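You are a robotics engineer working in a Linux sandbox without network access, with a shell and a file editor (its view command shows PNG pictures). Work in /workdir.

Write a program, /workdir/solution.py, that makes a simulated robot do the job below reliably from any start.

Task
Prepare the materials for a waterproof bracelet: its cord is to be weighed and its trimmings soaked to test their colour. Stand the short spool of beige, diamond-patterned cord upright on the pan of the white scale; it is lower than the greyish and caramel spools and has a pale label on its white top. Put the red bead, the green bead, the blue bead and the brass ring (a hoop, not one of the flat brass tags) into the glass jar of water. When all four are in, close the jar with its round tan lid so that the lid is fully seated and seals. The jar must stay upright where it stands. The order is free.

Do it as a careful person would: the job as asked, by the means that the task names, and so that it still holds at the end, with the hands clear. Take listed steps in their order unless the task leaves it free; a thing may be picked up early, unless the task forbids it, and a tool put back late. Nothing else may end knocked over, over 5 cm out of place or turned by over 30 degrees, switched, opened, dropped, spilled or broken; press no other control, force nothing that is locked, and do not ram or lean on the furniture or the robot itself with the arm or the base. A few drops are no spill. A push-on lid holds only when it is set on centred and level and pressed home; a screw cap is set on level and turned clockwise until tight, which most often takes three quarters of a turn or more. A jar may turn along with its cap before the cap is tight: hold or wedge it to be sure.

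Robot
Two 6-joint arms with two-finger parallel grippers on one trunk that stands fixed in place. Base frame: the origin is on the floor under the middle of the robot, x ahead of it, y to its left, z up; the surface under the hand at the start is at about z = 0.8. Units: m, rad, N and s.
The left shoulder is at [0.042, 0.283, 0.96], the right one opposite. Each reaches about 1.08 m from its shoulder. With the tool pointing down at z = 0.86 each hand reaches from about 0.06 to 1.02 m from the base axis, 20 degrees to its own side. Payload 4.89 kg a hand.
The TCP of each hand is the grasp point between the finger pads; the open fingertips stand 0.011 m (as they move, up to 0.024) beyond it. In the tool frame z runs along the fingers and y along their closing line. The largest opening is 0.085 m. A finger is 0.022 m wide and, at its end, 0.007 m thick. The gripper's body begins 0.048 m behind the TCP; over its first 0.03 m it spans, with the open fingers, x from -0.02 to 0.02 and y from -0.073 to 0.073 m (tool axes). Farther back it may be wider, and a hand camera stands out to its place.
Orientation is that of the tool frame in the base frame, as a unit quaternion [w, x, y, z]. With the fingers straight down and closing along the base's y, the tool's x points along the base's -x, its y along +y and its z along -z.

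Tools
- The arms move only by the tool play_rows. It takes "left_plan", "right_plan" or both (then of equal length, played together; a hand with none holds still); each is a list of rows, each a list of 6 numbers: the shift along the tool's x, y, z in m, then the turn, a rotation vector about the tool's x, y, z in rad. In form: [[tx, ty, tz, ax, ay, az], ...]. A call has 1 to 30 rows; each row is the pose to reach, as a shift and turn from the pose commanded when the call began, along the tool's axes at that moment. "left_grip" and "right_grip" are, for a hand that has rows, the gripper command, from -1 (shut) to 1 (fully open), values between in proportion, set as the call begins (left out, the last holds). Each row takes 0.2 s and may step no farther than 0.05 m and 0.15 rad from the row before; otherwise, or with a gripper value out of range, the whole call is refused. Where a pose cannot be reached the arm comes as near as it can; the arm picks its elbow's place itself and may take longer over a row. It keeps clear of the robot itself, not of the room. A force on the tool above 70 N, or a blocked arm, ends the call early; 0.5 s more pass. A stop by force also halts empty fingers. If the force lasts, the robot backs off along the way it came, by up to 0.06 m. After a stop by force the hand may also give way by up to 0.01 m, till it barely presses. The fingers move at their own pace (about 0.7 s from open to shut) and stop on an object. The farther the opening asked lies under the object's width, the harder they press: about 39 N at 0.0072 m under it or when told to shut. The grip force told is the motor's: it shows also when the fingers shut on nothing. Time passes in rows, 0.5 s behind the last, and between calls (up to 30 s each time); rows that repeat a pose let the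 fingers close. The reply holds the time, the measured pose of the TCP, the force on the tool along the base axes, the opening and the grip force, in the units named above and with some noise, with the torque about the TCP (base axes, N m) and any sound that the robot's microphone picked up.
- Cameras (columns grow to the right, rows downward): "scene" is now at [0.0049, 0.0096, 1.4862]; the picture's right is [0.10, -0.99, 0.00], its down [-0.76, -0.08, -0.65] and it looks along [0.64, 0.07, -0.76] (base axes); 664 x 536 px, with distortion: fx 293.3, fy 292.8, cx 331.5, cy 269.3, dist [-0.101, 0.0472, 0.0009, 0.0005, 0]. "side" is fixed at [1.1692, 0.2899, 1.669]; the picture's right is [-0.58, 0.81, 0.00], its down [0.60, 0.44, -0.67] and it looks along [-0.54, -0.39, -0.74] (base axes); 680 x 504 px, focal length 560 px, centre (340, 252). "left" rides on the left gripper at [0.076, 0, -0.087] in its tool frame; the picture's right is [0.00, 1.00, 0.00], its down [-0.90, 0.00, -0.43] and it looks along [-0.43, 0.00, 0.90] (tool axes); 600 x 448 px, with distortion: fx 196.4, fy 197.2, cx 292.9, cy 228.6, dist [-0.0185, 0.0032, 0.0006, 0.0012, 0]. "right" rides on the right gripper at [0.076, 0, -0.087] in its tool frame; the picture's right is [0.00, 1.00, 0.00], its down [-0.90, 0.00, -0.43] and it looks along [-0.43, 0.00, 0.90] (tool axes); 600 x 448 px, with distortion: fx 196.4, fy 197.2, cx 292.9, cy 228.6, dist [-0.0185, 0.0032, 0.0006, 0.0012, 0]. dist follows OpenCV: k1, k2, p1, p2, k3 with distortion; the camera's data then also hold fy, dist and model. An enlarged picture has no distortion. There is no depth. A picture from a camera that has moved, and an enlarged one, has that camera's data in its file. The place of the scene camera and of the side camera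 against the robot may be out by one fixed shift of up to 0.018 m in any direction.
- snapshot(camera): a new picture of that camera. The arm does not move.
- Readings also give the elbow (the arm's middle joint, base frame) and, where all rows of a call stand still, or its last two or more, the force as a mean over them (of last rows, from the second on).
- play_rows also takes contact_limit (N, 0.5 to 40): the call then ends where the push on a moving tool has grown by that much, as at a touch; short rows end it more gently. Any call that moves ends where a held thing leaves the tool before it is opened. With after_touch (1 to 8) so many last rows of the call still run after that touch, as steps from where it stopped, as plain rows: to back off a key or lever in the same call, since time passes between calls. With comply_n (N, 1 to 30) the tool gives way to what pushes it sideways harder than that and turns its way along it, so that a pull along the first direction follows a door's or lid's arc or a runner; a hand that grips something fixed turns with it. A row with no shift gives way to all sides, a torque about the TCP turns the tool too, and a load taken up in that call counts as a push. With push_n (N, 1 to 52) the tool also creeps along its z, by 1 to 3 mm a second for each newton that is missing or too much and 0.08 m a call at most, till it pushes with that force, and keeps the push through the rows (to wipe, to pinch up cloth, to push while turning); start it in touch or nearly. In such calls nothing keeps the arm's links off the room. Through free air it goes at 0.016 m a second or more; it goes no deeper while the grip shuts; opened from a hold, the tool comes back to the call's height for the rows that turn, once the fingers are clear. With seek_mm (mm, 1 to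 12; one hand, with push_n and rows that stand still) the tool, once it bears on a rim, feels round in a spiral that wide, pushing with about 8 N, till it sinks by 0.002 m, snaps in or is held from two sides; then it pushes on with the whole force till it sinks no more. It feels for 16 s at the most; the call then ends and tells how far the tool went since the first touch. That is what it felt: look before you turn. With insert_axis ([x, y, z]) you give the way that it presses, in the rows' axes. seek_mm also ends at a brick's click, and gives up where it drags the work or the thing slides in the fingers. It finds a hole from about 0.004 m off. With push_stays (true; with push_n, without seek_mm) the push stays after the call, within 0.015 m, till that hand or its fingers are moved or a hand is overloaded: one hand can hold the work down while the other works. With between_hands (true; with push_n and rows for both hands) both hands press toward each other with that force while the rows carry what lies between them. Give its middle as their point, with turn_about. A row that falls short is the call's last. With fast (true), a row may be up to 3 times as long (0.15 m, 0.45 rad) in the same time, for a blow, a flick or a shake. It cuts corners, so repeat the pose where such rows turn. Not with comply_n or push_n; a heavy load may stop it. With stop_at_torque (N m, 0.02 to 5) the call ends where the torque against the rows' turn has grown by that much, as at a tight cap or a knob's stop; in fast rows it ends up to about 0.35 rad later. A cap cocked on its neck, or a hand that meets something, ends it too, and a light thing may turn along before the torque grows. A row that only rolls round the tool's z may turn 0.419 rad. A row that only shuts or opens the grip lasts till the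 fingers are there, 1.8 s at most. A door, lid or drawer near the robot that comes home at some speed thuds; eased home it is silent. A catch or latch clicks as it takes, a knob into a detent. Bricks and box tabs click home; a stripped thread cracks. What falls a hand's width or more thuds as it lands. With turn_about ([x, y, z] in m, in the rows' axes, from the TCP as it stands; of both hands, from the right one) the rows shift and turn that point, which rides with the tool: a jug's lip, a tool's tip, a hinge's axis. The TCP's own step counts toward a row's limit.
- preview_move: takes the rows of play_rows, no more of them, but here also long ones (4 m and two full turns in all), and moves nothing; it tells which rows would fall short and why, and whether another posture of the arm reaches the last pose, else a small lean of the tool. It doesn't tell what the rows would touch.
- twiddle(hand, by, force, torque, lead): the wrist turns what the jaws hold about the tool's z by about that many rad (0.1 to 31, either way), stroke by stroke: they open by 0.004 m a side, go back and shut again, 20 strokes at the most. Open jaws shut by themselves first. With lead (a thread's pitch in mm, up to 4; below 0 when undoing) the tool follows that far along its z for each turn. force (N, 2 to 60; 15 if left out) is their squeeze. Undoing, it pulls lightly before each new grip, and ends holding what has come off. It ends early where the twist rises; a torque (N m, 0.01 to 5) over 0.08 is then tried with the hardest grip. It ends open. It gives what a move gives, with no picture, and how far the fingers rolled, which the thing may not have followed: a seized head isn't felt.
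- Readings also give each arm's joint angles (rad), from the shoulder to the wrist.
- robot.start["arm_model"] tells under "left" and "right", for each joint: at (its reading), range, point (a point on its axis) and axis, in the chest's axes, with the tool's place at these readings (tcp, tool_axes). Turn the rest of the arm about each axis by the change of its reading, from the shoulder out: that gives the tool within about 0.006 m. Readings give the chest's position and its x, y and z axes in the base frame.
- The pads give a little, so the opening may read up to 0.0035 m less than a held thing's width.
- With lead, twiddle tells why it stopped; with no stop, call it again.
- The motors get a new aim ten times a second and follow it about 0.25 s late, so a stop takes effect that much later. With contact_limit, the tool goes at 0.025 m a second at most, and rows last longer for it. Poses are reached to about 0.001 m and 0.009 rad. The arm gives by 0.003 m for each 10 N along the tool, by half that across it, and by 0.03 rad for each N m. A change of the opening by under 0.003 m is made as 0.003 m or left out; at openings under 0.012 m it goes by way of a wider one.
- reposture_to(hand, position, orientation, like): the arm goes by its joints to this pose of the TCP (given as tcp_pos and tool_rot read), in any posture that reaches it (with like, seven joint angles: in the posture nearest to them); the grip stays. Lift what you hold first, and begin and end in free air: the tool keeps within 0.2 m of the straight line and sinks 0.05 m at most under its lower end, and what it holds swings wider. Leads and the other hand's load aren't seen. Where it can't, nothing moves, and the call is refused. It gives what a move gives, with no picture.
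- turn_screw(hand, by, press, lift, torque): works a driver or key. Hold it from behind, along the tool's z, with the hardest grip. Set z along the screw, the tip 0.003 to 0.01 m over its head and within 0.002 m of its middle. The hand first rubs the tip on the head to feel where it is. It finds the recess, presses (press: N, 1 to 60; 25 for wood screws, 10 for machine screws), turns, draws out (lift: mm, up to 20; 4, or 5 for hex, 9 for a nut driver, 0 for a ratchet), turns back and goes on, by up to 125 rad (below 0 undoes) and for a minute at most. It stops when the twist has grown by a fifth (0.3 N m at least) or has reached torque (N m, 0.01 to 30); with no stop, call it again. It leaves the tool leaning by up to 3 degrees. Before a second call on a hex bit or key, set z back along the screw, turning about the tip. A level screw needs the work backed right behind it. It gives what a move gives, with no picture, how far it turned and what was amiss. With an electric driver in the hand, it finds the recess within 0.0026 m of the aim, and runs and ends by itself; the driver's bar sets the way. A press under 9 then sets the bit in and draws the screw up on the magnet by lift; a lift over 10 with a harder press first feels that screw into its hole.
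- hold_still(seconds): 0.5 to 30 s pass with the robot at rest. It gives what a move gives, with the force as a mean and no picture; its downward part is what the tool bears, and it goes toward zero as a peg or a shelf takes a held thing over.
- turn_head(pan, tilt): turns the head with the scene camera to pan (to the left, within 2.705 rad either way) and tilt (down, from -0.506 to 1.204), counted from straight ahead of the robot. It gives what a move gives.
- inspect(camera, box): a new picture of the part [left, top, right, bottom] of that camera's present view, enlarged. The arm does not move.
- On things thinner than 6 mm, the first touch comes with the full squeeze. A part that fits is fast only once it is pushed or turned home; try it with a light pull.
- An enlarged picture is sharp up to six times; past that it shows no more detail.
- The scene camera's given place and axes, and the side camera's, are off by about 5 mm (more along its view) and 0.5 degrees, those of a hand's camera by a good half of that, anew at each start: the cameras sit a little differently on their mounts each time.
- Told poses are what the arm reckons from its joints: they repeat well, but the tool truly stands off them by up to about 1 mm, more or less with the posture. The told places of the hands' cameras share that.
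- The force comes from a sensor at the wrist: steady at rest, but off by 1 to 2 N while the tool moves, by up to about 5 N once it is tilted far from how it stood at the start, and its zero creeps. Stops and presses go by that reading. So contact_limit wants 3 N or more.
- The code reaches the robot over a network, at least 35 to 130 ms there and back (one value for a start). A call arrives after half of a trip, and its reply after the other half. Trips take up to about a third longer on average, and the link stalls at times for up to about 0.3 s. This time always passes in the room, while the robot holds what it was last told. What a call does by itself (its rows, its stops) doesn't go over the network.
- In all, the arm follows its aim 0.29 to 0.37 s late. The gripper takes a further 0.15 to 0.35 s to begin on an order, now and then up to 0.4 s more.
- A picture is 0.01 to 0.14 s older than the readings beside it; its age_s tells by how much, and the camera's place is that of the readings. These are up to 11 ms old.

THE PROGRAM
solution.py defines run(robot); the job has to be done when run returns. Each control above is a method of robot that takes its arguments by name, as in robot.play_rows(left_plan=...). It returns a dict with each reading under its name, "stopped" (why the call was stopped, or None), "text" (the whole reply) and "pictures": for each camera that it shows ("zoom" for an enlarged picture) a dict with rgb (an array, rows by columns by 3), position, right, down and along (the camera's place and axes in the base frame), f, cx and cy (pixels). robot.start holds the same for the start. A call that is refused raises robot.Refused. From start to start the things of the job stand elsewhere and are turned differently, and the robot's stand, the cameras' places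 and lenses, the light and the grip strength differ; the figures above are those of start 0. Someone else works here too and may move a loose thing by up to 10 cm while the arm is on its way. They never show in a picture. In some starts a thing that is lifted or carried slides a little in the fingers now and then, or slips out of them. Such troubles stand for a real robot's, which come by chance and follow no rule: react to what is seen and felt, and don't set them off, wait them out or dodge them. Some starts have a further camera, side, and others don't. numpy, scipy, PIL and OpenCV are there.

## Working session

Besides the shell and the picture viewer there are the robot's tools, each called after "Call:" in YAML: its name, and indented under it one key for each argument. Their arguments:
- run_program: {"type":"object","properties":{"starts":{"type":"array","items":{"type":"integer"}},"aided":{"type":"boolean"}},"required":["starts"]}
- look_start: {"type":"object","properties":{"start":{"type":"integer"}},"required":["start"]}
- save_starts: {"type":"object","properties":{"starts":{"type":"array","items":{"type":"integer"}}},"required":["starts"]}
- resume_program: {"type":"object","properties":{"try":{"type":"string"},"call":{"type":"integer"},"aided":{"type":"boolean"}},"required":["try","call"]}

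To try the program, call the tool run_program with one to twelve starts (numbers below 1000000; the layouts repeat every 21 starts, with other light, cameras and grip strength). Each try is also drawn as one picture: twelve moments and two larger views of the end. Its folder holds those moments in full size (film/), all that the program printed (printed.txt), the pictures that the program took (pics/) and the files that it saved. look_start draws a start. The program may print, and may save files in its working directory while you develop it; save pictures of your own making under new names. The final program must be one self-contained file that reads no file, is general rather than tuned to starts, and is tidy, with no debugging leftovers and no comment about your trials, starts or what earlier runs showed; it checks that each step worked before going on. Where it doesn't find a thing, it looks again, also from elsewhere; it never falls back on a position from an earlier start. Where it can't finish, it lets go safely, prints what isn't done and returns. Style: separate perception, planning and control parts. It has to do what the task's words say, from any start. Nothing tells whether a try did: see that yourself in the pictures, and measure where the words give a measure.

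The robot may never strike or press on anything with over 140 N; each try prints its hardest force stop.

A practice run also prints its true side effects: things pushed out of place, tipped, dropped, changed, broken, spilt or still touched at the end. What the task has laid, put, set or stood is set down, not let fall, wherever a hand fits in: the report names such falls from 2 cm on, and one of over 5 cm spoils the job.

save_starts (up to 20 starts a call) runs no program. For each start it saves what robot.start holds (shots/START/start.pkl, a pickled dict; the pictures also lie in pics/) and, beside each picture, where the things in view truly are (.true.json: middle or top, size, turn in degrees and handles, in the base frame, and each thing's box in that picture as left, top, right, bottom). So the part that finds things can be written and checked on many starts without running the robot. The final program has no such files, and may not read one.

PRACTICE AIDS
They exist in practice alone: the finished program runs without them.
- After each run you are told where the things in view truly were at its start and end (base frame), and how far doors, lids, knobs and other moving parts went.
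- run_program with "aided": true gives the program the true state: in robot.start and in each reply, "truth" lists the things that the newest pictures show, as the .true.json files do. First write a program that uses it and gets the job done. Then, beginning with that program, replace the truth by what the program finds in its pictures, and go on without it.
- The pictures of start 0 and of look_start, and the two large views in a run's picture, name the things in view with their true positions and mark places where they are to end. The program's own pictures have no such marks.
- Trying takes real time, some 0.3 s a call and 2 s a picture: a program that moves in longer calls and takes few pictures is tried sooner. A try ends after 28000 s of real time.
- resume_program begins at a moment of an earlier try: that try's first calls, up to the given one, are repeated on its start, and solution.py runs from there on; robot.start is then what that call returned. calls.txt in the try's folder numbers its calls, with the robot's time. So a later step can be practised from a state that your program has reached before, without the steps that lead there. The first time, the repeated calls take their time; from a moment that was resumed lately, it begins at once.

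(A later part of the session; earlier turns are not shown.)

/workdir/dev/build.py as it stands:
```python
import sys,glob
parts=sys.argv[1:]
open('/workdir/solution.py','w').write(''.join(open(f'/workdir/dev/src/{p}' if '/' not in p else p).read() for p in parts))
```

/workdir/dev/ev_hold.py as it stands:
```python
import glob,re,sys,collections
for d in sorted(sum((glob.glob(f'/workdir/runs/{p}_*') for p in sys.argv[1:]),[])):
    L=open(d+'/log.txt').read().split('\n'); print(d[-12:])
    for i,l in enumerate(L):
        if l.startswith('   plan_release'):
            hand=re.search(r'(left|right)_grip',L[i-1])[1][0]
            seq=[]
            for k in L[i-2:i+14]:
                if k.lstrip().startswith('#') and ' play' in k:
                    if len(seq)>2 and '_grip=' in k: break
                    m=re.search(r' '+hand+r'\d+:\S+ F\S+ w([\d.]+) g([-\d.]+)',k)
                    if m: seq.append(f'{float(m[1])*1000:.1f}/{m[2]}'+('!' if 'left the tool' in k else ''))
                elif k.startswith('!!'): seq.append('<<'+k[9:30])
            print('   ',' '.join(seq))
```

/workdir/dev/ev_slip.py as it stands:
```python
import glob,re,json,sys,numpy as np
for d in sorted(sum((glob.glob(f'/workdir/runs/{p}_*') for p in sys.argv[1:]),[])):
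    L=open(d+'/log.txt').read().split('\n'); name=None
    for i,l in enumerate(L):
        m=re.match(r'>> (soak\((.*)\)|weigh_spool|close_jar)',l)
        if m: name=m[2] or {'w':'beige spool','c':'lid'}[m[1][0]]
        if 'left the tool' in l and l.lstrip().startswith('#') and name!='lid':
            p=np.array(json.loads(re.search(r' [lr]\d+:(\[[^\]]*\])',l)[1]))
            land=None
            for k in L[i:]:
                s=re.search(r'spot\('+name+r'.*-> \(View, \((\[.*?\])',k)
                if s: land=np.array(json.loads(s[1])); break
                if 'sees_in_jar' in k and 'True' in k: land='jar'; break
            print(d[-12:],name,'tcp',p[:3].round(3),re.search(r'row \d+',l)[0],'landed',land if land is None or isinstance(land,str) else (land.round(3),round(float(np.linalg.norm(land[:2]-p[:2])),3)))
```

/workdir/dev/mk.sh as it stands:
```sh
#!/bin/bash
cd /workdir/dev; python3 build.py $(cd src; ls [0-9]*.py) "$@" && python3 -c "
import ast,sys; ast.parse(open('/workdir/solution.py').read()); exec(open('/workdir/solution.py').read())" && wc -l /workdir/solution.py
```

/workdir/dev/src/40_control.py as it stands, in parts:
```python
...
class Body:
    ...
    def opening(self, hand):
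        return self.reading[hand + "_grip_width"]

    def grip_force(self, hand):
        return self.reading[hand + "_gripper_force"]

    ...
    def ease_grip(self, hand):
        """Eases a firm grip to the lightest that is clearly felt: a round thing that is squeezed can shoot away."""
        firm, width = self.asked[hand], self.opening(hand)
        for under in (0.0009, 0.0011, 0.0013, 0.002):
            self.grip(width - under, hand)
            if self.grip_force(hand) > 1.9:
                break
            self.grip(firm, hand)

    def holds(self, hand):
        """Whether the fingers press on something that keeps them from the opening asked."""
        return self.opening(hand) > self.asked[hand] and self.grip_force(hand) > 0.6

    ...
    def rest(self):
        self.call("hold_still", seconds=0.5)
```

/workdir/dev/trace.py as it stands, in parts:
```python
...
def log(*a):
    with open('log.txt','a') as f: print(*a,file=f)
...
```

```bash
cd /workdir; python3 dev/ev_hold.py 040; python3 dev/ev_slip.py 040; grep -c "_grip=" runs/040_*/log.txt; n=$(grep -n "did not close" runs/040_start243/log.txt | head -1 | cut -d: -f1); sed -n "$((n-12)),$((n+18))p" runs/040_start243/log.txt | grep -v picture | cut -c1-170 | grep -v "play  "
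```

```text
040_start237
    29.3/26.4 29.3/16.4 29.3/16.0 29.3/16.8 29.3/16.9 29.3/17.3 29.3/16.3 29.3/16.4
    19.7/26.8 19.7/3.0 19.7/3.1 19.7/3.4 19.7/2.9 19.7/2.6 19.7/2.9 19.7/2.6
    19.7/26.1 19.7/3.0 19.7/2.7 19.7/3.0 19.7/3.1 19.7/2.8 19.7/2.3 19.7/2.5
    19.7/22.6 19.7/2.2 19.7/2.2 19.7/2.0 19.7/2.4 19.7/2.2 19.7/2.4 19.7/1.7
040_start238
    29.3/42.1 29.3/3.7 29.3/4.0 29.3/3.5 29.3/3.5 29.3/3.5 29.3/3.7 29.3/3.7
    19.7/32.2 19.7/3.1 19.7/3.0 19.7/2.4 19.7/2.5 19.7/2.8 19.7/2.3 19.7/2.2
    19.7/42.8 19.7/39.4 18.5/0.1! 18.5/0.1 18.5/0.0 18.5/0.1
    19.7/32.4 19.7/2.5 19.7/2.3 19.7/2.6 19.7/2.3 19.7/2.0 19.7/2.1 19.7/2.0 19.7/2.4
    19.7/42.6 19.7/3.4 19.7/3.6 19.7/3.7 19.7/3.4 19.7/3.1 19.7/3.4 19.7/2.8
040_start239
    29.3/24.2 29.3/10.8 29.3/10.8 29.3/11.5 29.3/10.8 29.3/11.4 29.3/11.1 29.3/11.3
    19.7/20.5 19.7/2.5 19.7/2.9 19.7/2.7 19.7/2.9 19.7/2.1 19.7/2.4 19.7/2.5 19.7/2.2
    19.7/25.7 19.7/2.5 19.7/2.3 19.7/2.1 19.7/2.9 19.7/2.1 19.7/2.5 19.7/2.2
    19.7/25.5 19.7/2.8 19.7/2.8 19.7/2.4 19.7/3.0 19.7/2.5 19.7/2.0 19.7/2.4
040_start240
    29.6/30.5 29.6/2.8 29.6/2.8 29.6/2.4 29.6/2.6 29.6/2.4 29.6/2.6 29.6/2.2
    19.8/23.8 19.8/2.9 19.8/2.0 19.8/2.7 19.8/2.7 19.8/2.6 19.8/2.7 19.8/2.7
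    19.8/31.7 19.8/3.0 19.8/3.1 19.8/3.2 19.8/2.4 19.8/3.7 19.8/2.9
    19.8/30.2 19.8/2.0 19.8/1.8 19.8/1.2 19.8/1.7 19.8/1.6 19.8/1.0 19.8/1.6
040_start241
    29.7/24.4 29.7/2.3 29.7/2.1 29.7/2.7 29.7/2.3 29.7/2.4 29.7/2.2
    19.6/21.7 19.6/2.2 19.6/2.6 19.6/2.6 19.6/2.9 19.6/2.7 19.6/2.6
    19.6/24.8 19.6/2.8 19.6/2.5 19.6/2.7 19.6/3.0 19.6/2.9 19.6/2.4
    19.6/26.9 25.9/2.3 19.6/2.8 19.6/2.0 19.6/2.4 19.6/2.4 19.6/2.2
040_start242
    29.6/24.2 29.6/2.0 29.6/2.2 29.6/2.3 29.6/2.8 29.6/2.2 29.6/2.7 29.6/2.2
    19.6/21.4 19.6/3.0 19.6/2.4 19.6/3.0 19.6/2.5 19.6/2.8 19.6/3.2
    19.6/28.7 19.6/2.4 19.6/2.2 19.6/2.3 19.6/1.8 19.6/2.4 19.6/1.9 19.6/2.4
    19.6/22.8 19.6/2.3 19.6/2.1 19.6/2.4 19.6/2.5 19.6/3.2 19.6/2.5 19.6/2.4
040_start243
    29.7/25.7 29.7/2.7 29.7/2.1 29.7/2.4 29.7/2.7 29.7/2.2 29.7/2.4 29.7/2.6 29.7/2.1
    19.7/26.9 19.7/3.5 19.7/1.9 19.7/2.3 19.7/2.9 19.7/2.7 19.7/3.1
    19.7/27.4 19.7/3.6 19.7/2.8 19.7/3.2 19.7/3.4 19.7/3.4 19.7/3.2 19.7/3.3
    19.7/27.4 19.7/2.3 19.7/1.5 19.7/1.3 19.7/1.6 19.7/1.5 19.7/2.1 19.7/1.8
040_start244
    30.0/32.3 30.0/3.9 30.0/3.5 30.0/3.3 30.0/3.8 30.0/3.3 30.0/3.0
    19.6/27.8 19.6/2.4 19.6/2.2 19.6/2.5 19.6/2.1 19.6/2.0 19.6/2.8 19.6/2.4 19.6/1.8
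    19.6/36.4 19.6/3.4 19.6/3.2 19.6/3.5 19.6/4.0 19.6/2.7 19.6/3.6 19.6/3.1 19.6/3.4
    19.6/36.9 19.6/3.0 19.6/3.5 19.6/3.2 19.6/3.0 19.6/2.8 19.6/3.1 19.6/3.3 19.6/3.2
040_start238 green bead tcp [0.487 0.462 0.837] row 3 landed (array([0.488, 0.463, 0.8  ]), 0.001)
runs/040_start237/log.txt:28
runs/040_start238/log.txt:25
runs/040_start239/log.txt:24
runs/040_start240/log.txt:22
runs/040_start241/log.txt:26
runs/040_start242/log.txt:22
runs/040_start243/log.txt:33
runs/040_start244/log.txt:22
   spot(green bead, left, [0.7683, 0.488, 0.8], 0.0300) -> (View, ([0.7681, 0.4882, 0.8], 0.0000))
   plan_pick([0.8442, 0.4883, 0.9898, -0.0, 0.0, 0.004], [0.7681, 0.4882, 0.8], 0.0330) -> [0.7651, 0.4887, 0.8259, -0.1745, 0.3939, -0.0695]
      #144 t=292.3 play left_grip=-0.22 l5:[0.8442,0.4883,0.9898,-0.0,0.0,0.004] F[0.0,-0.3,0.0] w0.0332 g0.0 
      #146 t=300.0 play contact_limit=8.00 l13:[0.7656,0.4888,0.8859,-0.1736,0.3897,-0.0723] F[-0.3,-0.1,0.8] w0.0332 g0.0 
   spot(green bead, left, [0.7681, 0.4882, 0.8], 0.0300) -> (View, ([0.7682, 0.4876, 0.8], 0.0000))
      #149 t=303.8 play contact_limit=3.00 l6:[0.7649,0.4881,0.832,-0.1737,0.398,-0.071] F[-0.6,-1.0,0.8] w0.0332 g0.0 
      #150 t=305.6 play contact_limit=3.00 l6:[0.7649,0.4879,0.8246,-0.1737,0.398,-0.071] F[-0.2,-0.2,1.3] w0.0332 g0.1 stopped in row 6 (left hand): the force on the too
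      #151 t=307.7 play left_grip=-0.74 l5:[0.7648,0.4881,0.8258,-0.1737,0.398,-0.071] F[-0.7,-0.2,2.8] w0.0111 g0.3 
      #152 t=309.9 play left_grip=-0.22 l5:[0.7655,0.4878,0.8247,-0.1737,0.398,-0.071] F[0.2,-0.2,1.5] w0.0332 g0.1 
!! soak: the fingers did not close on it
   spot(jar, left, [0.8964, 0.1381, 0.8], 0.1200) -> (View, ([0.8964, 0.1373, 0.8], 0.0000))
   spot(jar, left, [0.8964, 0.1373, 0.8], 0.0300) -> (View, ([0.8965, 0.1373, 0.8], 0.0000))
   sees_in_jar(green bead) -> False
>> soak(green bead)
   spot(green bead, left, [0.7681, 0.4882, 0.8], 0.1200) -> (View, ([0.7727, 0.552, 0.8], 0.0000))
   spot(green bead, left, [0.7727, 0.552, 0.8], 0.0300) -> (View, ([0.7731, 0.5513, 0.8], 0.0000))
   plan_pick([0.7731, 0.6279, 0.9901, 1.568, 0.0028, -0.0], [0.7731, 0.5513, 0.8], 0.0330) -> [0.7731, 0.5513, 0.8234, 0.0, 0.0, 0.0]
      #161 t=324.8 play left_grip=-0.22 l5:[0.7731,0.6278,0.9901,1.568,0.0057,-0.0] F[0.2,-0.5,-0.3] w0.0332 g0.0 
      #163 t=334.1 play contact_limit=8.00 l13:[0.7727,0.5513,0.8831,0.0,-0.004,-0.002] F[-0.2,-0.3,0.0] w0.0332 g0.1 
```

View /workdir/runs/040_start238/film.png

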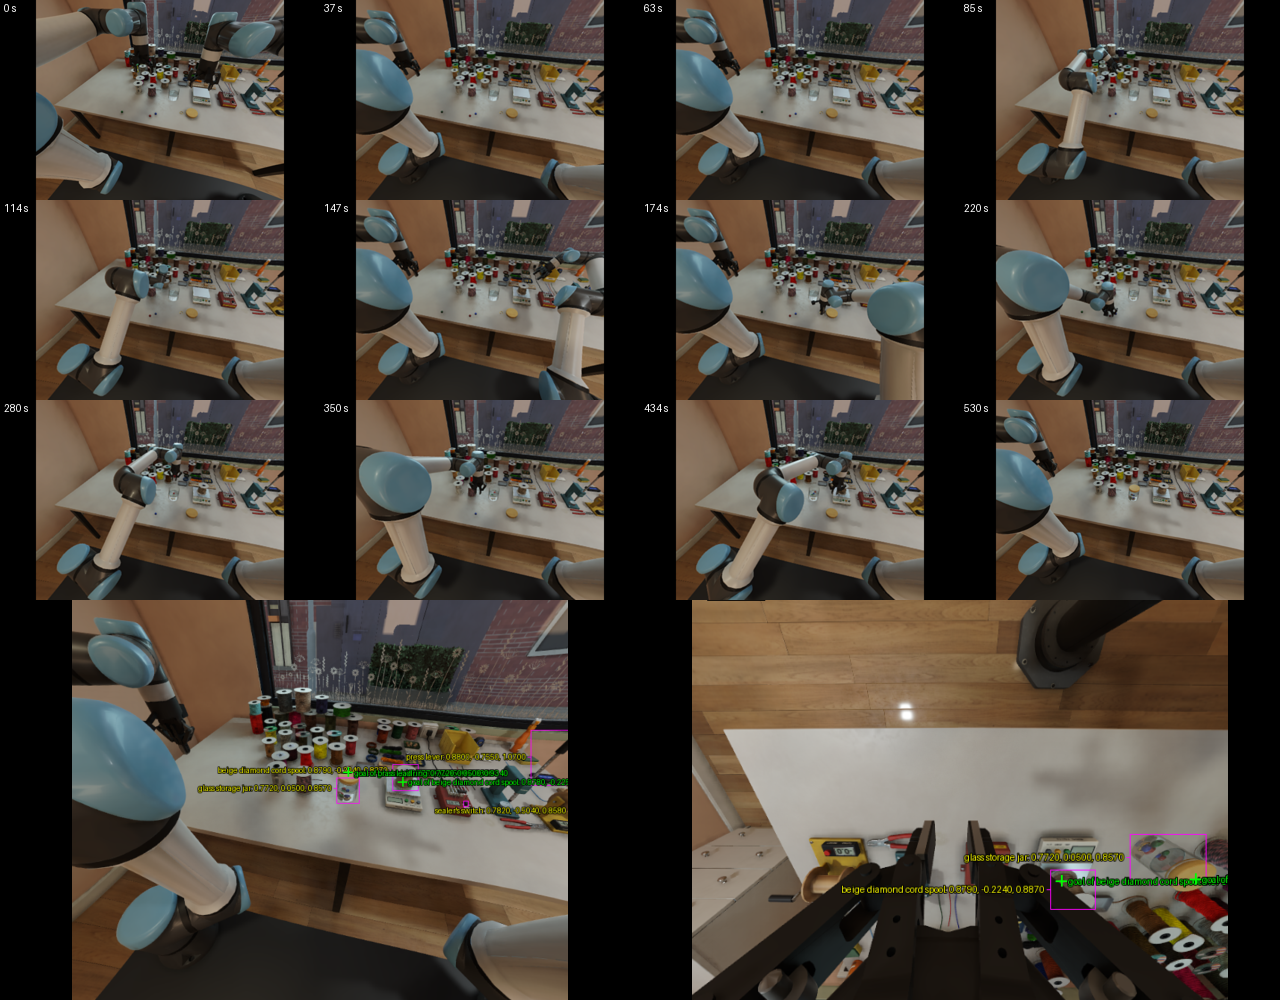

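```bash
cd /workdir; n=$(grep -n "!! soak: stopped" runs/040_start238/log.txt | head -1 | cut -d: -f1); sed -n "$((n-18)),$((n-8))p" runs/040_start238/log.txt | grep "#" | sed 's/\[[^]]*\]//' | cut -c1-150; cat > solution.py <<'E'
import time
def run(robot):
    def grip(o, n):
        r = robot.play_rows(left_plan=[[0.0]*6]*n, left_grip=2*o/0.085-1)
        return r
    for d, n in ((0.9, 1), (0.9, 1), (0.9, 1), (0.9, 1), (2.2, 1), (2.2, 1), (0.9, 5), (0.9, 5), (0.9, 5), (0.9, 12), (0.9, 12), (0.9, 12)):
        r = grip(0.011, 8); w, t0 = r['left_grip_width'], r['time']
        r = grip(w - d/1000, n)
        out = [(round(r['time']-t0, 1), r['left_grip_width'], r['left_gripper_force'])]
        for _ in range(4):
            r = robot.hold_still(seconds=0.5)
            out.append((round(r['time']-t0, 1), r['left_grip_width'], r['left_gripper_force']))
        print(d, n, out)
E
```

```text
      #138 t=270.4 play contact_limit=3.00 l6: F[-0.7,0.0,0.2] w0.0331 g0.2 stopped in row 5 (left hand): the force on the tool changed by as much as 
      #139 t=272.7 play left_grip=-0.74 l5: F[-1.0,0.5,2.9] w0.0197 g42.8 
      #140 t=274.4 play left_grip=-0.56 l5: F[-1.0,0.4,3.3] w0.0197 g39.4 
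      #141 t=275.4 play  l5: F[-0.8,0.2,-0.7] w0.0185 g0.1 stopped in row 3 (left hand): the held thing left the tool; the commanded pose is now the m
      #142 t=280.4 play  l21: F[-0.9,1.3,-0.1] w0.0185 g0.1 
      #143 t=281.5 play  l2: F[-1.3,0.2,0.8] w0.0185 g0.0 
      #144 picture left
      #145 picture left
```

Call:
resume_program:
  try: "035_start224"
  call: 152
  aided: true

```text
start 224: the program ran to its end; ended at 396 s after 72 calls; force stops 0; side effects: green bead is still touched; picture: runs/041_start224/film.png
truly, at the start (base frame, m): beige diamond cord spool middle [0.867, 0.055, 0.843], turned 14.0 degrees; scale pan top [0.828, -0.325, 0.844], turned -90.0 degrees; red bead middle [0.38, 0.066, 0.808], turned 134.0 degrees; glass storage jar middle [0.571, -0.091, 0.857], turned 104.0 degrees; green bead middle [0.45, 0.21, 0.808], turned -127.0 degrees; blue bead middle [0.512, 0.221, 0.808], turned 67.0 degrees; brass lead ring middle [0.676, -0.179, 0.802], turned 39.0 degrees; lid middle [0.55, -0.23, 0.813], turned -90.0 degrees; scale's ON key middle [0.713, -0.335, 0.838], slid to -0.0 (shut 0.0, open 0.004); scale's ZERO key middle [0.713, -0.363, 0.838], slid to -0.0 (shut 0.0, open 0.004); scale's gram and metre key middle [0.713, -0.391, 0.838], slid to -0.0 (shut 0.0, open 0.004); cord scale middle [0.795, -0.325, 0.815], turned -90.0 degrees; scale pan middle [0.828, -0.325, 0.841], slid to -0.0 (shut -0.002, open 0.008); pink camouflage cord spool middle [0.728, 0.168, 0.859], turned -63.0 degrees
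truly, at the end (base frame, m): beige diamond cord spool middle [0.828, -0.325, 0.887], turned 15.0 degrees; scale pan top [0.828, -0.325, 0.844], turned -90.0 degrees; red bead middle [0.572, -0.096, 0.858], turned 143.0 degrees; glass storage jar middle [0.571, -0.091, 0.857], turned 104.0 degrees; green bead middle [0.45, 0.21, 0.808], turned -127.0 degrees; blue bead middle [0.512, 0.221, 0.808], turned 67.0 degrees; pink camouflage cord spool middle [0.728, 0.168, 0.859], turned -63.0 degrees; white cord spool middle [0.747, 0.316, 0.856], turned -90.0 degrees; pink camouflage cord end middle [0.784, 0.172, 0.804]; sealer's switch middle [0.732, -0.604, 0.858], slid to 0.0 (shut 0.0, open 0.016); sealer's wire guard middle [0.797, -0.575, 0.882], turned to -0.0 degrees (shut 0.0, open 105.0); scale's gram and metre key middle [0.713, -0.391, 0.838], slid to -0.0 (shut 0.0, open 0.004)
truly, parts that move: scale's ON key slides from 0 (shut) to 4 (open) mm: -0 at the start, -0 to -0 on the way, -0 at the end; scale's ZERO key slides from 0 (shut) to 4 (open) mm: -0 at the start, -0 to -0 on the way, -0 at the end; scale's gram and metre key slides from 0 (shut) to 4 (open) mm: -0 at the start, -0 to -0 on the way, -0 at the end; scale pan slides from -2 (shut) to 8 (open) mm: -0 at the start, -0 to -0 on the way, -0 at the end; sealer's switch slides from 0 (shut) to 16 (open) mm: 0 at the start, 0 to 0 on the way, 0 at the end; sealer's wire guard turns from 0 (shut) to 105 (open) degrees: -0 at the start, -0 to -0 on the way, -0 at the end
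0.9 1 [(1.6, 0.0196, 2.4), (2.7, 0.0196, 2.7), (3.7, 0.0196, 2.7), (4.8, 0.0196, 2.7), (5.8, 0.0196, 2.4)]
0.9 1 [(1.6, 0.0196, 1.8), (2.6, 0.0196, 2.2), (3.7, 0.0196, 2.7), (4.7, 0.0196, 2.0), (5.8, 0.0196, 2.0)]
0.9 1 [(1.5, 0.0196, 2.9), (2.6, 0.0196, 2.5), (3.6, 0.0196, 2.4), (4.7, 0.0196, 2.1), (5.7, 0.0196, 2.8)]
0.9 1 [(1.6, 0.0196, 2.6), (2.7, 0.0196, 2.7), (3.7, 0.0196, 2.6), (4.8, 0.0196, 2.7), (5.8, 0.0196, 2.6)]
2.2 1 [(1.5, 0.0196, 17.0), (2.6, 0.0196, 17.3), (3.6, 0.0196, 16.8), (4.7, 0.0196, 17.0), (5.7, 0.0196, 17.0)]
2.2 1 [(1.5, 0.0196, 17.8), (2.6, 0.0196, 17.1), (3.6, 0.0196, 17.4), (4.7, 0.0196, 17.6), (5.8, 0.0196, 17.9)]
0.9 5 [(1.7, 0.0196, 3.0), (2.8, 0.0196, 2.7), (3.8, 0.0196, 2.9), (4.9, 0.0196, 3.2), (6.0, 0.0196, 2.7)]
0.9 5 [(1.7, 0.0196, 2.0), (2.8, 0.0196, 2.2), (3.8, 0.0196, 2.4), (4.9, 0.0196, 2.2), (6.0, 0.0196, 2.0)]
0.9 5 [(1.6, 0.0196, 2.2), (2.7, 0.0196, 1.7), (3.7, 0.0196, 2.2), (4.8, 0.0196, 2.3), (6.0, 0.0196, 2.0)]
0.9 12 [(3.0, 0.0196, 2.6), (4.1, 0.0196, 2.5), (5.2, 0.0196, 2.7), (6.2, 0.0196, 3.1), (7.3, 0.0196, 2.7)]
0.9 12 [(3.1, 0.0196, 3.0), (4.2, 0.0196, 2.7), (5.2, 0.0196, 2.2), (6.3, 0.0196, 2.5), (7.3, 0.0196, 2.5)]
0.9 12 [(3.1, 0.0196, 3.0), (4.3, 0.0196, 1.6), (5.4, 0.0196, 2.1), (6.4, 0.0196, 2.6), (7.5, 0.0196, 2.4)]
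```

```bash
cd /workdir; python3 - <<'E'
import glob,re
for d in sorted(glob.glob('runs/039_*')+glob.glob('runs/040_*')+glob.glob('runs/035_*')+glob.glob('runs/032_*')):
    L=[l for l in open(d+'/log.txt') if re.match(r'\s+#\d+ t=',l)]; out=[]
    for a,b in zip(L,L[1:]):
        ma,mb=(re.search(r'(left|right)_grip=(-?[\d.]+)',x) for x in(a,b))
        if ma and mb and ma[2] in('-0.74','-0.52') and float(mb[2])<-0.25 and mb[2]!='-0.22':
            t=[float(re.search(r't=([\d.]+)',x)[1]) for x in(a,b)]
            w=re.search(r' w([\d.]+) ?g?([\d.]*)',b)
            out.append(f"{mb[1][0]}{t[1]-t[0]:.1f}s {float(w[1])*1000:.1f}/{w[2]}")
    print(d[-12:],' | '.join(out))
E
n=$(grep -n "w0.0259" runs/040_start241/log.txt | head -50 | grep "grip=-0.5" | cut -d: -f1); sed -n "$((n-3)),$((n+4))p" runs/040_start241/log.txt | sed 's/\[[^]]*\]//' | cut -c1-150
```

```text
/032_start10 r2.1s 29.5/17.1 | r2.1s 30.1/16.7 | r1.7s 29.5/17.0 | r1.7s 19.6/17.1 | l1.7s 19.6/17.2 | l1.7s 19.6/17.4
/032_start14 r2.2s 29.6/20.9 | l1.8s 19.7/20.7 | l1.8s 19.7/20.9 | l1.8s 19.7/20.7
s/032_start2 l1.7s 29.6/19.6 | l1.7s 19.7/18.3 | l1.7s 19.7/19.1 | l1.7s 19.7/18.6
035_start224 r2.1s 29.5/17.3 | l1.7s 19.6/17.6 | l1.7s 19.6/17.2 | l1.7s 19.6/17.2
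039_start231 r2.1s 29.2/2.9 | l2.3s 19.7/3.1 | l1.7s 19.7/1.4 | l2.3s 19.7/2.7 | r1.7s 19.7/2.0
039_start232 r2.5s 30.0/3.0 | l1.7s 19.6/3.0 | l1.7s 19.6/3.6 | r1.7s 19.6/3.3
039_start233 l1.8s 29.9/3.1 | l2.4s 19.7/3.3 | l1.8s 19.7/2.9 | l1.8s 19.7/2.2
039_start234 r2.1s 29.6/1.2 | r2.0s 29.6/0.8 | r2.1s 29.6/0.0 | r2.1s 29.6/0.2 | r2.0s 29.6/0.4 | r2.0s 29.3/2.2 | l2.2s 19.7/1.0 | l1.6s 19.7/3.0 | l2.3s 19.7/1.9 | l1.6s 19.7/1.5 | l2.2s 19.7/3.1 | l1.7s 19.7/2.8
039_start235 r1.8s 30.0/2.3 | l1.7s 19.6/2.2 | l1.7s 19.6/0.9 | l1.8s 19.6/3.0 | l1.7s 19.6/1.3 | l1.8s 19.6/1.8
039_start236 l2.4s 30.0/2.6 | l1.8s 19.5/2.2 | l2.5s 19.5/1.8 | l1.8s 19.5/2.0 | r1.8s 19.5/0.7 | r1.7s 19.5/2.3
040_start237 l1.7s 29.3/1.8 | l2.2s 29.3/1.8 | l1.7s 29.3/1.0 | l1.7s 29.3/16.4 | l1.7s 19.7/3.0 | l1.7s 19.7/3.0 | l1.7s 19.7/2.2
040_start238 r2.1s 29.3/3.7 | l1.7s 19.7/3.1 | l1.7s 19.7/39.4 | l2.4s 19.7/2.5 | l2.4s 19.7/3.4
040_start239 l1.7s 29.3/1.6 | l1.7s 29.3/10.8 | l1.7s 19.7/2.5 | l1.7s 19.7/2.5 | l1.8s 19.7/2.8
040_start240 r1.8s 29.6/2.8 | l2.5s 19.8/2.9 | l1.8s 19.8/3.0 | l1.9s 19.8/2.0
040_start241 r2.1s 29.7/1.7 | r1.6s 29.7/2.3 | r1.6s 19.6/2.2 | l1.7s 19.6/0.9 | l1.7s 19.6/2.8 | l2.6s 25.9/2.3
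040_start242 r1.7s 29.6/2.0 | l1.7s 19.6/3.0 | l1.7s 19.6/2.4 | r2.3s 19.6/2.3
040_start243 l2.5s 29.7/2.7 | l1.7s 19.7/0.8 | l2.4s 19.7/3.5 | l1.7s 19.7/1.0 | l1.7s 19.7/1.0 | l1.8s 19.7/3.6 | l1.7s 19.7/1.2 | l1.7s 19.7/2.3
040_start244 r2.1s 30.0/3.9 | l1.7s 19.6/2.4 | l1.7s 19.6/3.4 | l1.7s 19.6/3.0
      #171 t=334.8 play contact_limit=3.00 l6: F[0.0,0.3,0.6] w0.0333 g0.1 
      #172 t=336.4 play contact_limit=3.00 l6: F[0.9,-0.1,1.5] w0.0336 g0.1 stopped in row 5 (left hand): the force on the tool changed by as much as 
      #173 t=338.7 play left_grip=-0.74 l5: F[-0.2,0.7,3.9] w0.0196 g26.9 
      #174 t=341.3 play left_grip=-0.56 l5: F[-0.5,0.2,2.3] w0.0259 g2.3 
   plan_release(, [0.5276, 0.1588, 0.8], 0.0260) -> [0.5276, 0.1588, 0.903, 0.0, 0.0, 0.0]
   plan_low_leg(, [0.5276, 0.1588, 0.8], 0.0260) -> ([0.3745, 0.154, 0.8637, 0.004, 0.0, 0.0], [0.4484, 0.1563, 0.8637, 0.004, 0.0, 0.0])
      #175 t=343.0 play  l5: F[0.3,-0.6,0.1] w0.0196 g2.8 
      #176 t=346.6 play contact_limit=5.00 l7: F[-0.1,0.1,0.3] w0.0196 g2.0 
```

```bash
cd /workdir; sed -n 171,175p runs/040_start241/calls.txt; cat > solution.py <<'E'
def run(robot):
    def grip(o, rows):
        return robot.play_rows(left_plan=rows, left_grip=2*o/0.085-1)
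    still = [[0.0]*6]
    for k in range(12):
        if k % 2:
            grip(0.033, still*5)
        r = grip(0.011, still*5); w, t0 = r['left_grip_width'], r['time']
        print('firm', w, r['left_gripper_force'])
        r = grip(w - 0.0009, [[0.0003*(-1)**k, 0, 0, 0, 0, 0]])
        out = []
        while r['time'] - t0 < 3.2:
            out.append(f"{r['time']-t0:.1f}:{r['left_grip_width']*1000:.1f}/{r['left_gripper_force']}")
            import time; time.sleep(0.12)
            r = robot.inspect(camera='left', box=[280, 240, 310, 270])
        print(' '.join(out))
E
```

```text
171 334.8 s play_rows
172 336.4 s play_rows
173 338.7 s play_rows
174 341.3 s play_rows
175 343.0 s play_rows
```

Call:
resume_program:
  try: "040_start241"
  call: 172
  aided: true

```text
start 241: the program crashed; ended at 340 s after 3 calls; force stops 0; side effects: blue bead is still touched; picture: runs/042_start241/film.png
truly, at the start (base frame, m): beige diamond cord spool middle [0.822, 0.093, 0.843], turned -174.0 degrees; scale pan top [0.779, -0.275, 0.844], turned -90.0 degrees; red bead middle [0.337, -0.001, 0.808], turned 14.0 degrees; glass storage jar middle [0.527, 0.16, 0.857], turned -130.0 degrees; green bead middle [0.371, 0.227, 0.808], turned -168.0 degrees; blue bead middle [0.373, 0.155, 0.808], turned -106.0 degrees; brass lead ring middle [0.345, -0.156, 0.802], turned -83.0 degrees; lid middle [0.5, -0.18, 0.813], turned -90.0 degrees; pink camouflage cord spool middle [0.678, 0.218, 0.859], turned -63.0 degrees; scale's ON key middle [0.663, -0.285, 0.838], slid to -0.0 (shut 0.0, open 0.004); scale's ZERO key middle [0.663, -0.313, 0.838], slid to -0.0 (shut 0.0, open 0.004); scale's gram and metre key middle [0.663, -0.341,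 0.838], slid to -0.0 (shut 0.0, open 0.004); white cord spool middle [0.697, 0.366, 0.856], turned -90.0 degrees; cord scale middle [0.745, -0.275, 0.815], turned -90.0 degrees; scale pan middle [0.779, -0.275, 0.841], slid to -0.0 (shut -0.002, open 0.008); pink camouflage cord end middle [0.734, 0.222, 0.804]
truly, at the end (base frame, m): beige diamond cord spool middle [0.779, -0.274, 0.887], turned -176.0 degrees; scale pan top [0.779, -0.275, 0.844], turned -90.0 degrees; red bead middle [0.522, 0.169, 0.858], turned -14.0 degrees; glass storage jar middle [0.527, 0.16, 0.857], turned -130.0 degrees; green bead middle [0.533, 0.137, 0.858], turned -142.0 degrees; blue bead middle [0.373, 0.154, 0.808], turned -106.0 degrees; brass lead ring middle [0.531, 0.159, 0.807], turned -78.0 degrees; pink camouflage cord spool middle [0.678, 0.218, 0.859], turned -63.0 degrees; lid middle [0.5, -0.18, 0.813], turned -90.0 degrees; pink camouflage cord end middle [0.734, 0.222, 0.804]; sealer's switch middle [0.682, -0.554, 0.858], slid to 0.0 (shut 0.0, open 0.016); white cord spool middle [0.697, 0.366, 0.856], turned -90.0 degrees; press lever middle [0.78, -0.805, 1.07], turned to -0.0 degrees (shut 0.0, open 72.0); sealer's wire guard middle [0.748, -0.525, 0.882], turned to -0.0 degrees (shut 0.0, open 105.0); press ram middle [0.745, -0.77, 0.93], slid to 0.0 (shut -0.001, open 0.024); scale's gram and metre key middle [0.663, -0.341, 0.838], slid to -0.0 (shut 0.0, open 0.004)
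truly, parts that move: scale's ON key slides from 0 (shut) to 4 (open) mm: -0 at the start, -0 to -0 on the way, -0 at the end; scale's ZERO key slides from 0 (shut) to 4 (open) mm: -0 at the start, -0 to -0 on the way, -0 at the end; scale's gram and metre key slides from 0 (shut) to 4 (open) mm: -0 at the start, -0 to -0 on the way, -0 at the end; scale pan slides from -2 (shut) to 8 (open) mm: -0 at the start, -0 to 0.5 on the way, 0.4 at the end; sealer's switch slides from 0 (shut) to 16 (open) mm: 0 at the start, 0 to 0 on the way, 0 at the end; press lever turns from 0 (shut) to 72 (open) degrees: -0 at the start, -0 to -0 on the way, -0 at the end; sealer's wire guard turns from 0 (shut) to 105 (open) degrees: -0 at the start, -0 to -0 on the way, -0 at the end; press ram slides from -1 (shut) to 24 (open) mm: 0 at the start, 0 to 0 on the way, 0 at the end
firm 0.0196 26.9
Traceback (most recent call last):
  File "solution.py", line 12, in run
    while r['time'] - t0 < 3.2:
          ~^^^^^^^^
KeyError: 'time'
```

```bash
cd /workdir; cat > solution.py <<'E'
def run(robot):
    def grip(o, rows):
        return robot.play_rows(left_plan=rows, left_grip=2*o/0.085-1)
    still = [[0.0]*6]
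    sign = 1
    for k in range(36):
        if k % 3 != 2 and k:
            grip(0.033, still*5)
        r = grip(0.011, still*5); w, t0 = r['left_grip_width'], r['time']
        out = [f"firm {w}/{r['left_gripper_force']}"]
        sign = -sign
        r = grip(w - 0.0009, [[0.0003*sign, 0, 0, 0, 0, 0]]*(1 + k % 4) if k < 20 else still*5)
        while True:
            out.append(f"{r['time']-t0:.1f}:{r['left_grip_width']*1000:.1f}/{r['left_gripper_force']}" + ('!' if r['stopped'] else ''))
            if r['time'] - t0 > 3.2: break
            r = robot.play_rows(left_plan=still)
        print(' '.join(out))
E
```

```text
(no output)
```

Call:
resume_program:
  try: "040_start241"
  call: 172
  aided: true

```text
start 241: the program ran to its end; ended at 587 s after 169 calls; force stops 0; side effects: blue bead is still touched; picture: runs/043_start241/film.png
truly, at the start (base frame, m): beige diamond cord spool middle [0.822, 0.093, 0.843], turned -174.0 degrees; scale pan top [0.779, -0.275, 0.844], turned -90.0 degrees; red bead middle [0.337, -0.001, 0.808], turned 14.0 degrees; glass storage jar middle [0.527, 0.16, 0.857], turned -130.0 degrees; green bead middle [0.371, 0.227, 0.808], turned -168.0 degrees; blue bead middle [0.373, 0.155, 0.808], turned -106.0 degrees; brass lead ring middle [0.345, -0.156, 0.802], turned -83.0 degrees; lid middle [0.5, -0.18, 0.813], turned -90.0 degrees; pink camouflage cord spool middle [0.678, 0.218, 0.859], turned -63.0 degrees; scale's ON key middle [0.663, -0.285, 0.838], slid to -0.0 (shut 0.0, open 0.004); scale's ZERO key middle [0.663, -0.313, 0.838], slid to -0.0 (shut 0.0, open 0.004); scale's gram and metre key middle [0.663, -0.341, 0.838], slid to -0.0 (shut 0.0, open 0.004); white cord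 spool middle [0.697, 0.366, 0.856], turned -90.0 degrees; cord scale middle [0.745, -0.275, 0.815], turned -90.0 degrees; scale pan middle [0.779, -0.275, 0.841], slid to -0.0 (shut -0.002, open 0.008); pink camouflage cord end middle [0.734, 0.222, 0.804]
truly, at the end (base frame, m): beige diamond cord spool middle [0.779, -0.274, 0.887], turned -176.0 degrees; scale pan top [0.779, -0.275, 0.844], turned -90.0 degrees; red bead middle [0.522, 0.169, 0.858], turned -14.0 degrees; glass storage jar middle [0.527, 0.16, 0.857], turned -130.0 degrees; green bead middle [0.533, 0.137, 0.858], turned -142.0 degrees; blue bead middle [0.376, 0.154, 0.808], turned -107.0 degrees; pink camouflage cord spool middle [0.678, 0.218, 0.859], turned -63.0 degrees; lid middle [0.5, -0.18, 0.813], turned -90.0 degrees; pink camouflage cord end middle [0.734, 0.222, 0.804]; sealer's switch middle [0.682, -0.554, 0.858], slid to 0.0 (shut 0.0, open 0.016); white cord spool middle [0.697, 0.366, 0.856], turned -90.0 degrees; press lever middle [0.78, -0.805, 1.07], turned to -0.0 degrees (shut 0.0, open 72.0); sealer's wire guard middle [0.748, -0.525, 0.882], turned to -0.0 degrees (shut 0.0, open 105.0); press ram middle [0.745, -0.77, 0.93], slid to 0.0 (shut -0.001, open 0.024); scale's gram and metre key middle [0.663, -0.341, 0.838], slid to -0.0 (shut 0.0, open 0.004)
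truly, parts that move: scale's ON key slides from 0 (shut) to 4 (open) mm: -0 at the start, -0 to -0 on the way, -0 at the end; scale's ZERO key slides from 0 (shut) to 4 (open) mm: -0 at the start, -0 to -0 on the way, -0 at the end; scale's gram and metre key slides from 0 (shut) to 4 (open) mm: -0 at the start, -0 to -0 on the way, -0 at the end; scale pan slides from -2 (shut) to 8 (open) mm: -0 at the start, -0 to -0 on the way, -0 at the end; sealer's switch slides from 0 (shut) to 16 (open) mm: 0 at the start, 0 to 0 on the way, 0 at the end; press lever turns from 0 (shut) to 72 (open) degrees: -0 at the start, -0 to -0 on the way, -0 at the end; sealer's wire guard turns from 0 (shut) to 105 (open) degrees: -0 at the start, -0 to -0 on the way, -0 at the end; press ram slides from -1 (shut) to 24 (open) mm: 0 at the start, 0 to 0 on the way, 0 at the end
firm 0.0196/26.9 1.5:19.6/1.7 2.4:19.6/1.6 3.2:19.6/1.6 4.1:19.6/1.6
firm 0.0196/21.2 1.7:19.6/2.7 2.6:19.6/2.0 3.5:19.6/2.0
firm 0.0196/25.1 1.8:19.6/2.5 2.7:19.6/2.4 3.5:19.6/2.7
firm 0.0196/26.4 2.1:19.6/1.9 2.9:19.6/1.5 3.8:19.6/1.3
firm 0.0196/21.3 1.5:19.6/2.2 2.3:19.6/1.9 3.2:19.6/2.1
firm 0.0196/25.8 1.7:19.6/2.3 2.5:19.6/2.7 3.4:19.6/2.5
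firm 0.0196/26.8 1.8:19.6/1.2 2.7:19.6/2.3 3.5:19.6/2.2
firm 0.0196/27.0 2.0:19.6/3.0 2.9:19.6/2.9 3.7:19.6/2.7
firm 0.0196/26.4 1.5:19.6/2.9 2.3:19.6/2.1 3.2:19.6/2.7 4.0:19.6/2.7
firm 0.0196/21.6 1.7:19.6/1.2 2.6:19.6/0.8 3.5:19.6/0.9
firm 0.0196/21.3 1.8:19.6/2.4 2.7:19.6/2.0 3.6:19.6/2.7
firm 0.0196/25.5 2.1:19.6/2.1 2.9:19.6/2.3 3.8:19.6/3.2
firm 0.0196/27.1 1.5:19.6/2.7 2.4:19.6/2.9 3.3:19.6/3.0
firm 0.0196/27.0 1.7:19.6/26.1 2.4:19.6/3.0! 3.3:19.6/2.9
firm 0.0196/26.1 1.9:19.6/2.0 2.7:19.6/2.3 3.6:19.6/3.1
firm 0.0196/27.3 2.0:19.6/3.0 2.8:19.6/2.3 3.7:19.6/2.3
firm 0.0196/26.9 1.6:19.6/1.6 2.5:19.6/2.2 3.4:19.6/0.8
firm 0.0196/25.9 1.7:19.6/2.3 2.5:19.6/2.6 3.4:19.6/2.5
firm 0.0196/26.3 1.8:19.6/1.8 2.7:19.6/2.8 3.5:19.6/2.3
firm 0.0196/26.9 2.0:19.6/2.6 2.8:19.6/2.4 3.7:19.6/2.6
firm 0.0196/25.5 1.6:19.6/1.5 2.5:19.6/1.5 3.3:19.6/1.0
firm 0.0196/26.8 1.6:19.6/2.2 2.4:19.6/2.3 3.3:19.6/1.7
firm 0.0196/26.5 1.6:19.6/1.9 2.5:19.6/0.7 3.4:19.6/0.4
firm 0.0196/25.1 1.6:19.6/2.2 2.5:19.6/2.7 3.3:19.6/2.5
firm 0.0196/26.8 1.7:19.6/2.2 2.5:19.6/2.6 3.4:19.6/2.6
firm 0.0196/26.6 1.7:19.6/2.3 2.6:19.6/2.5 3.4:19.6/2.2
firm 0.0196/26.1 1.6:19.6/2.8 2.5:19.6/2.3 3.3:19.6/2.3
firm 0.0196/26.8 1.7:19.6/1.5 2.5:19.6/2.3 3.4:19.6/1.3
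firm 0.0196/21.2 1.7:19.6/2.4 2.5:19.6/2.1 3.4:19.6/2.1
firm 0.0196/25.4 1.7:19.6/1.9 2.5:19.6/1.5 3.4:19.6/2.1
firm 0.0196/27.7 1.6:19.6/2.2 2.5:19.6/2.6 3.3:19.6/2.1
firm 0.0196/26.6 1.7:19.6/2.0 2.5:19.6/2.4 3.4:19.6/1.8
firm 0.0196/24.9 1.7:19.6/1.3 2.6:19.6/1.4 3.4:19.6/1.2
firm 0.0196/21.5 1.7:19.6/1.8 2.5:19.6/1.7 3.4:19.6/1.5
firm 0.0196/21.5 1.7:19.6/1.1 2.5:19.6/1.2 3.4:19.6/1.7
firm 0.0196/25.0 1.7:19.6/2.7 2.5:19.6/2.6 3.4:19.6/2.1
```

```bash
cd /workdir; python3 - <<'E'
p='/workdir/dev/src/40_control.py'
s=open(p).read()
s=s.replace('''            self.grip(width - under, hand)
            if self.grip_force(hand) > 1.9:
''','''            self.grip(width - under, hand)
            self.rest()  # the fingers may take the order late
            if self.holds(hand) and self.grip_force(hand) > 1.9 and self.opening(hand) < width + 0.001:
''')
s=s.replace("if self.holds(hand) and self.grip_force(hand) > 1.9 and self.opening(hand) < width + 0.001:","if self.grip_force(hand) > 1.9 and abs(self.opening(hand) - width) < 0.0007:")
open(p,'w').write(s)
E
dev/mk.sh; cp solution.py dev/final_candidate.py; md5sum solution.py; awk 'length>120' solution.py; python3 -m pyflakes solution.py 2>&1 | head; sed -n '/def grip(/,/def press/p' solution.py; sed -n '/def pick(/,/# The lid/p' solution.py
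```

```text
1500 /workdir/solution.py
19d630c5d79d6f28a00a4729b7a18507  solution.py
python3.13: No module named pyflakes
    def grip(self, opening, *hands):
        """Drives the fingers of these hands to an opening."""
        command = float(np.clip(2 * opening / MAX_OPENING - 1, -1, 1))
        self.call("play_rows", **{hand + "_plan": [[0.0] * 6] * 5 for hand in hands},
                  **{hand + "_grip": command for hand in hands})
        self.asked.update(dict.fromkeys(hands, opening))

    def ease_grip(self, hand):
        """Eases a firm grip to the lightest that is clearly felt: a round thing that is squeezed can shoot away."""
        firm, width = self.asked[hand], self.opening(hand)
        for under in (0.0009, 0.0011, 0.0013, 0.002):
            self.grip(width - under, hand)
            self.rest()  # the fingers may take the order late
            if self.grip_force(hand) > 1.9 and abs(self.opening(hand) - width) < 0.0007:
                break
            self.grip(firm, hand)

    def holds(self, hand):
        """Whether the fingers press on something that keeps them from the opening asked."""
        return self.opening(hand) > self.asked[hand] and self.grip_force(hand) > 0.6

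    def press(self, hand, force):
    def pick(self, name):
        """Takes a bead or the ring off the table; returns the hand that holds it."""
        body, scout = self.body, self.scout
        view, width = scout.find(name), 2 * RADIUS[name]
        foot, opening = self.foot(name), width + 0.013
        hand = scout.nearest_hand(foot)
        stand = plan_pick(body.arms[hand], body.pose(hand), foot, opening, scout.obstacles(),
                          litter_round(view, foot, RADIUS[name]))
        body.grip(opening, hand)
        body.travel({hand: body.arms[hand].within_reach(at_height(stand, TRAVEL_HEIGHT))})
        if body.feel({hand: shifted(stand, 0.06 * UP)}, 8, 0.01):
            raise Trouble("the hand met something on its way down")
        stand = shifted(stand, scout.confirm(name, hand) - foot)
        body.settle({hand: shifted(stand, 0.025 * UP)})
        if not body.feel({hand: shifted(stand, 0.006 * UP)}, step=0.005):
            body.feel({hand: shifted(stand, -0.005 * UP)})
        if body.pose(hand)[2] > stand[2] + 0.002:
            raise Trouble("the fingers came down on something")
        body.grip(width - 0.009, hand)
        if not -0.006 < body.opening(hand) - width < 0.004:
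            body.grip(opening, hand)
            raise Trouble("the fingers did not close on it")
        body.ease_grip(hand)
        return hand

    def release_in_jar(self, hand, width, jar):
        """Carries a small thing low, so that it cannot fall far, lifts it over the rim and lets it go inside."""
        body, scout, arm = self.body, self.scout, self.body.arms[hand]
        opening = width + 0.006
        release = plan_release(arm, body.pose(hand), jar, opening, scout.obstacles(JAR))
        above = at_height(release, JAR_RIM + 0.055)
        lifted, beside = plan_low_leg(arm, body.pose(hand), jar, opening, scout.obstacles())
        self.bear(hand, lifted)
        self.bear(hand, beside, contact_limit=5)
        self.bear(hand, plan_transit(arm, beside, above), step=BRISK)
        scout.confirm_jar(hand)
        body.settle({hand: at_height(release, JAR_RIM + 0.035)})
        if body.feel({hand: release}, 4, 0.005):
            raise Trouble("the hand stopped short in the jar's mouth")
        body.grip(opening, hand)
        body.move({hand: above})

    def is_in_hand(self, name, hand):
        """Whether the fingers hold a thing, or it shows nowhere and so may lie behind their pads."""
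        if self.body.holds(hand):
            return True
        return not self.scout.sees_in_jar(name) and not attempt(f"{name} found", lambda: self.scout.find(name))

    def put_back(self, name, hand, taken):
        body = self.body
        body.travel({hand: shifted(taken, 0.02 * UP)})
        body.feel({hand: taken})
        body.grip(2 * RADIUS[name] + 0.006, hand)
        self.scout.seen[name] = Sighting(at_height(taken[:3], TABLE))

    def soak(self, name):
        jar = self.foot(JAR)
        hand = self.pick(name)
        taken = self.body.pose(hand)
        try:
            self.release_in_jar(hand, 2 * RADIUS[name], jar)
        except Trouble:
            if self.is_in_hand(name, hand):
                self.put_back(name, hand, taken)
            raise

    # The lid
```

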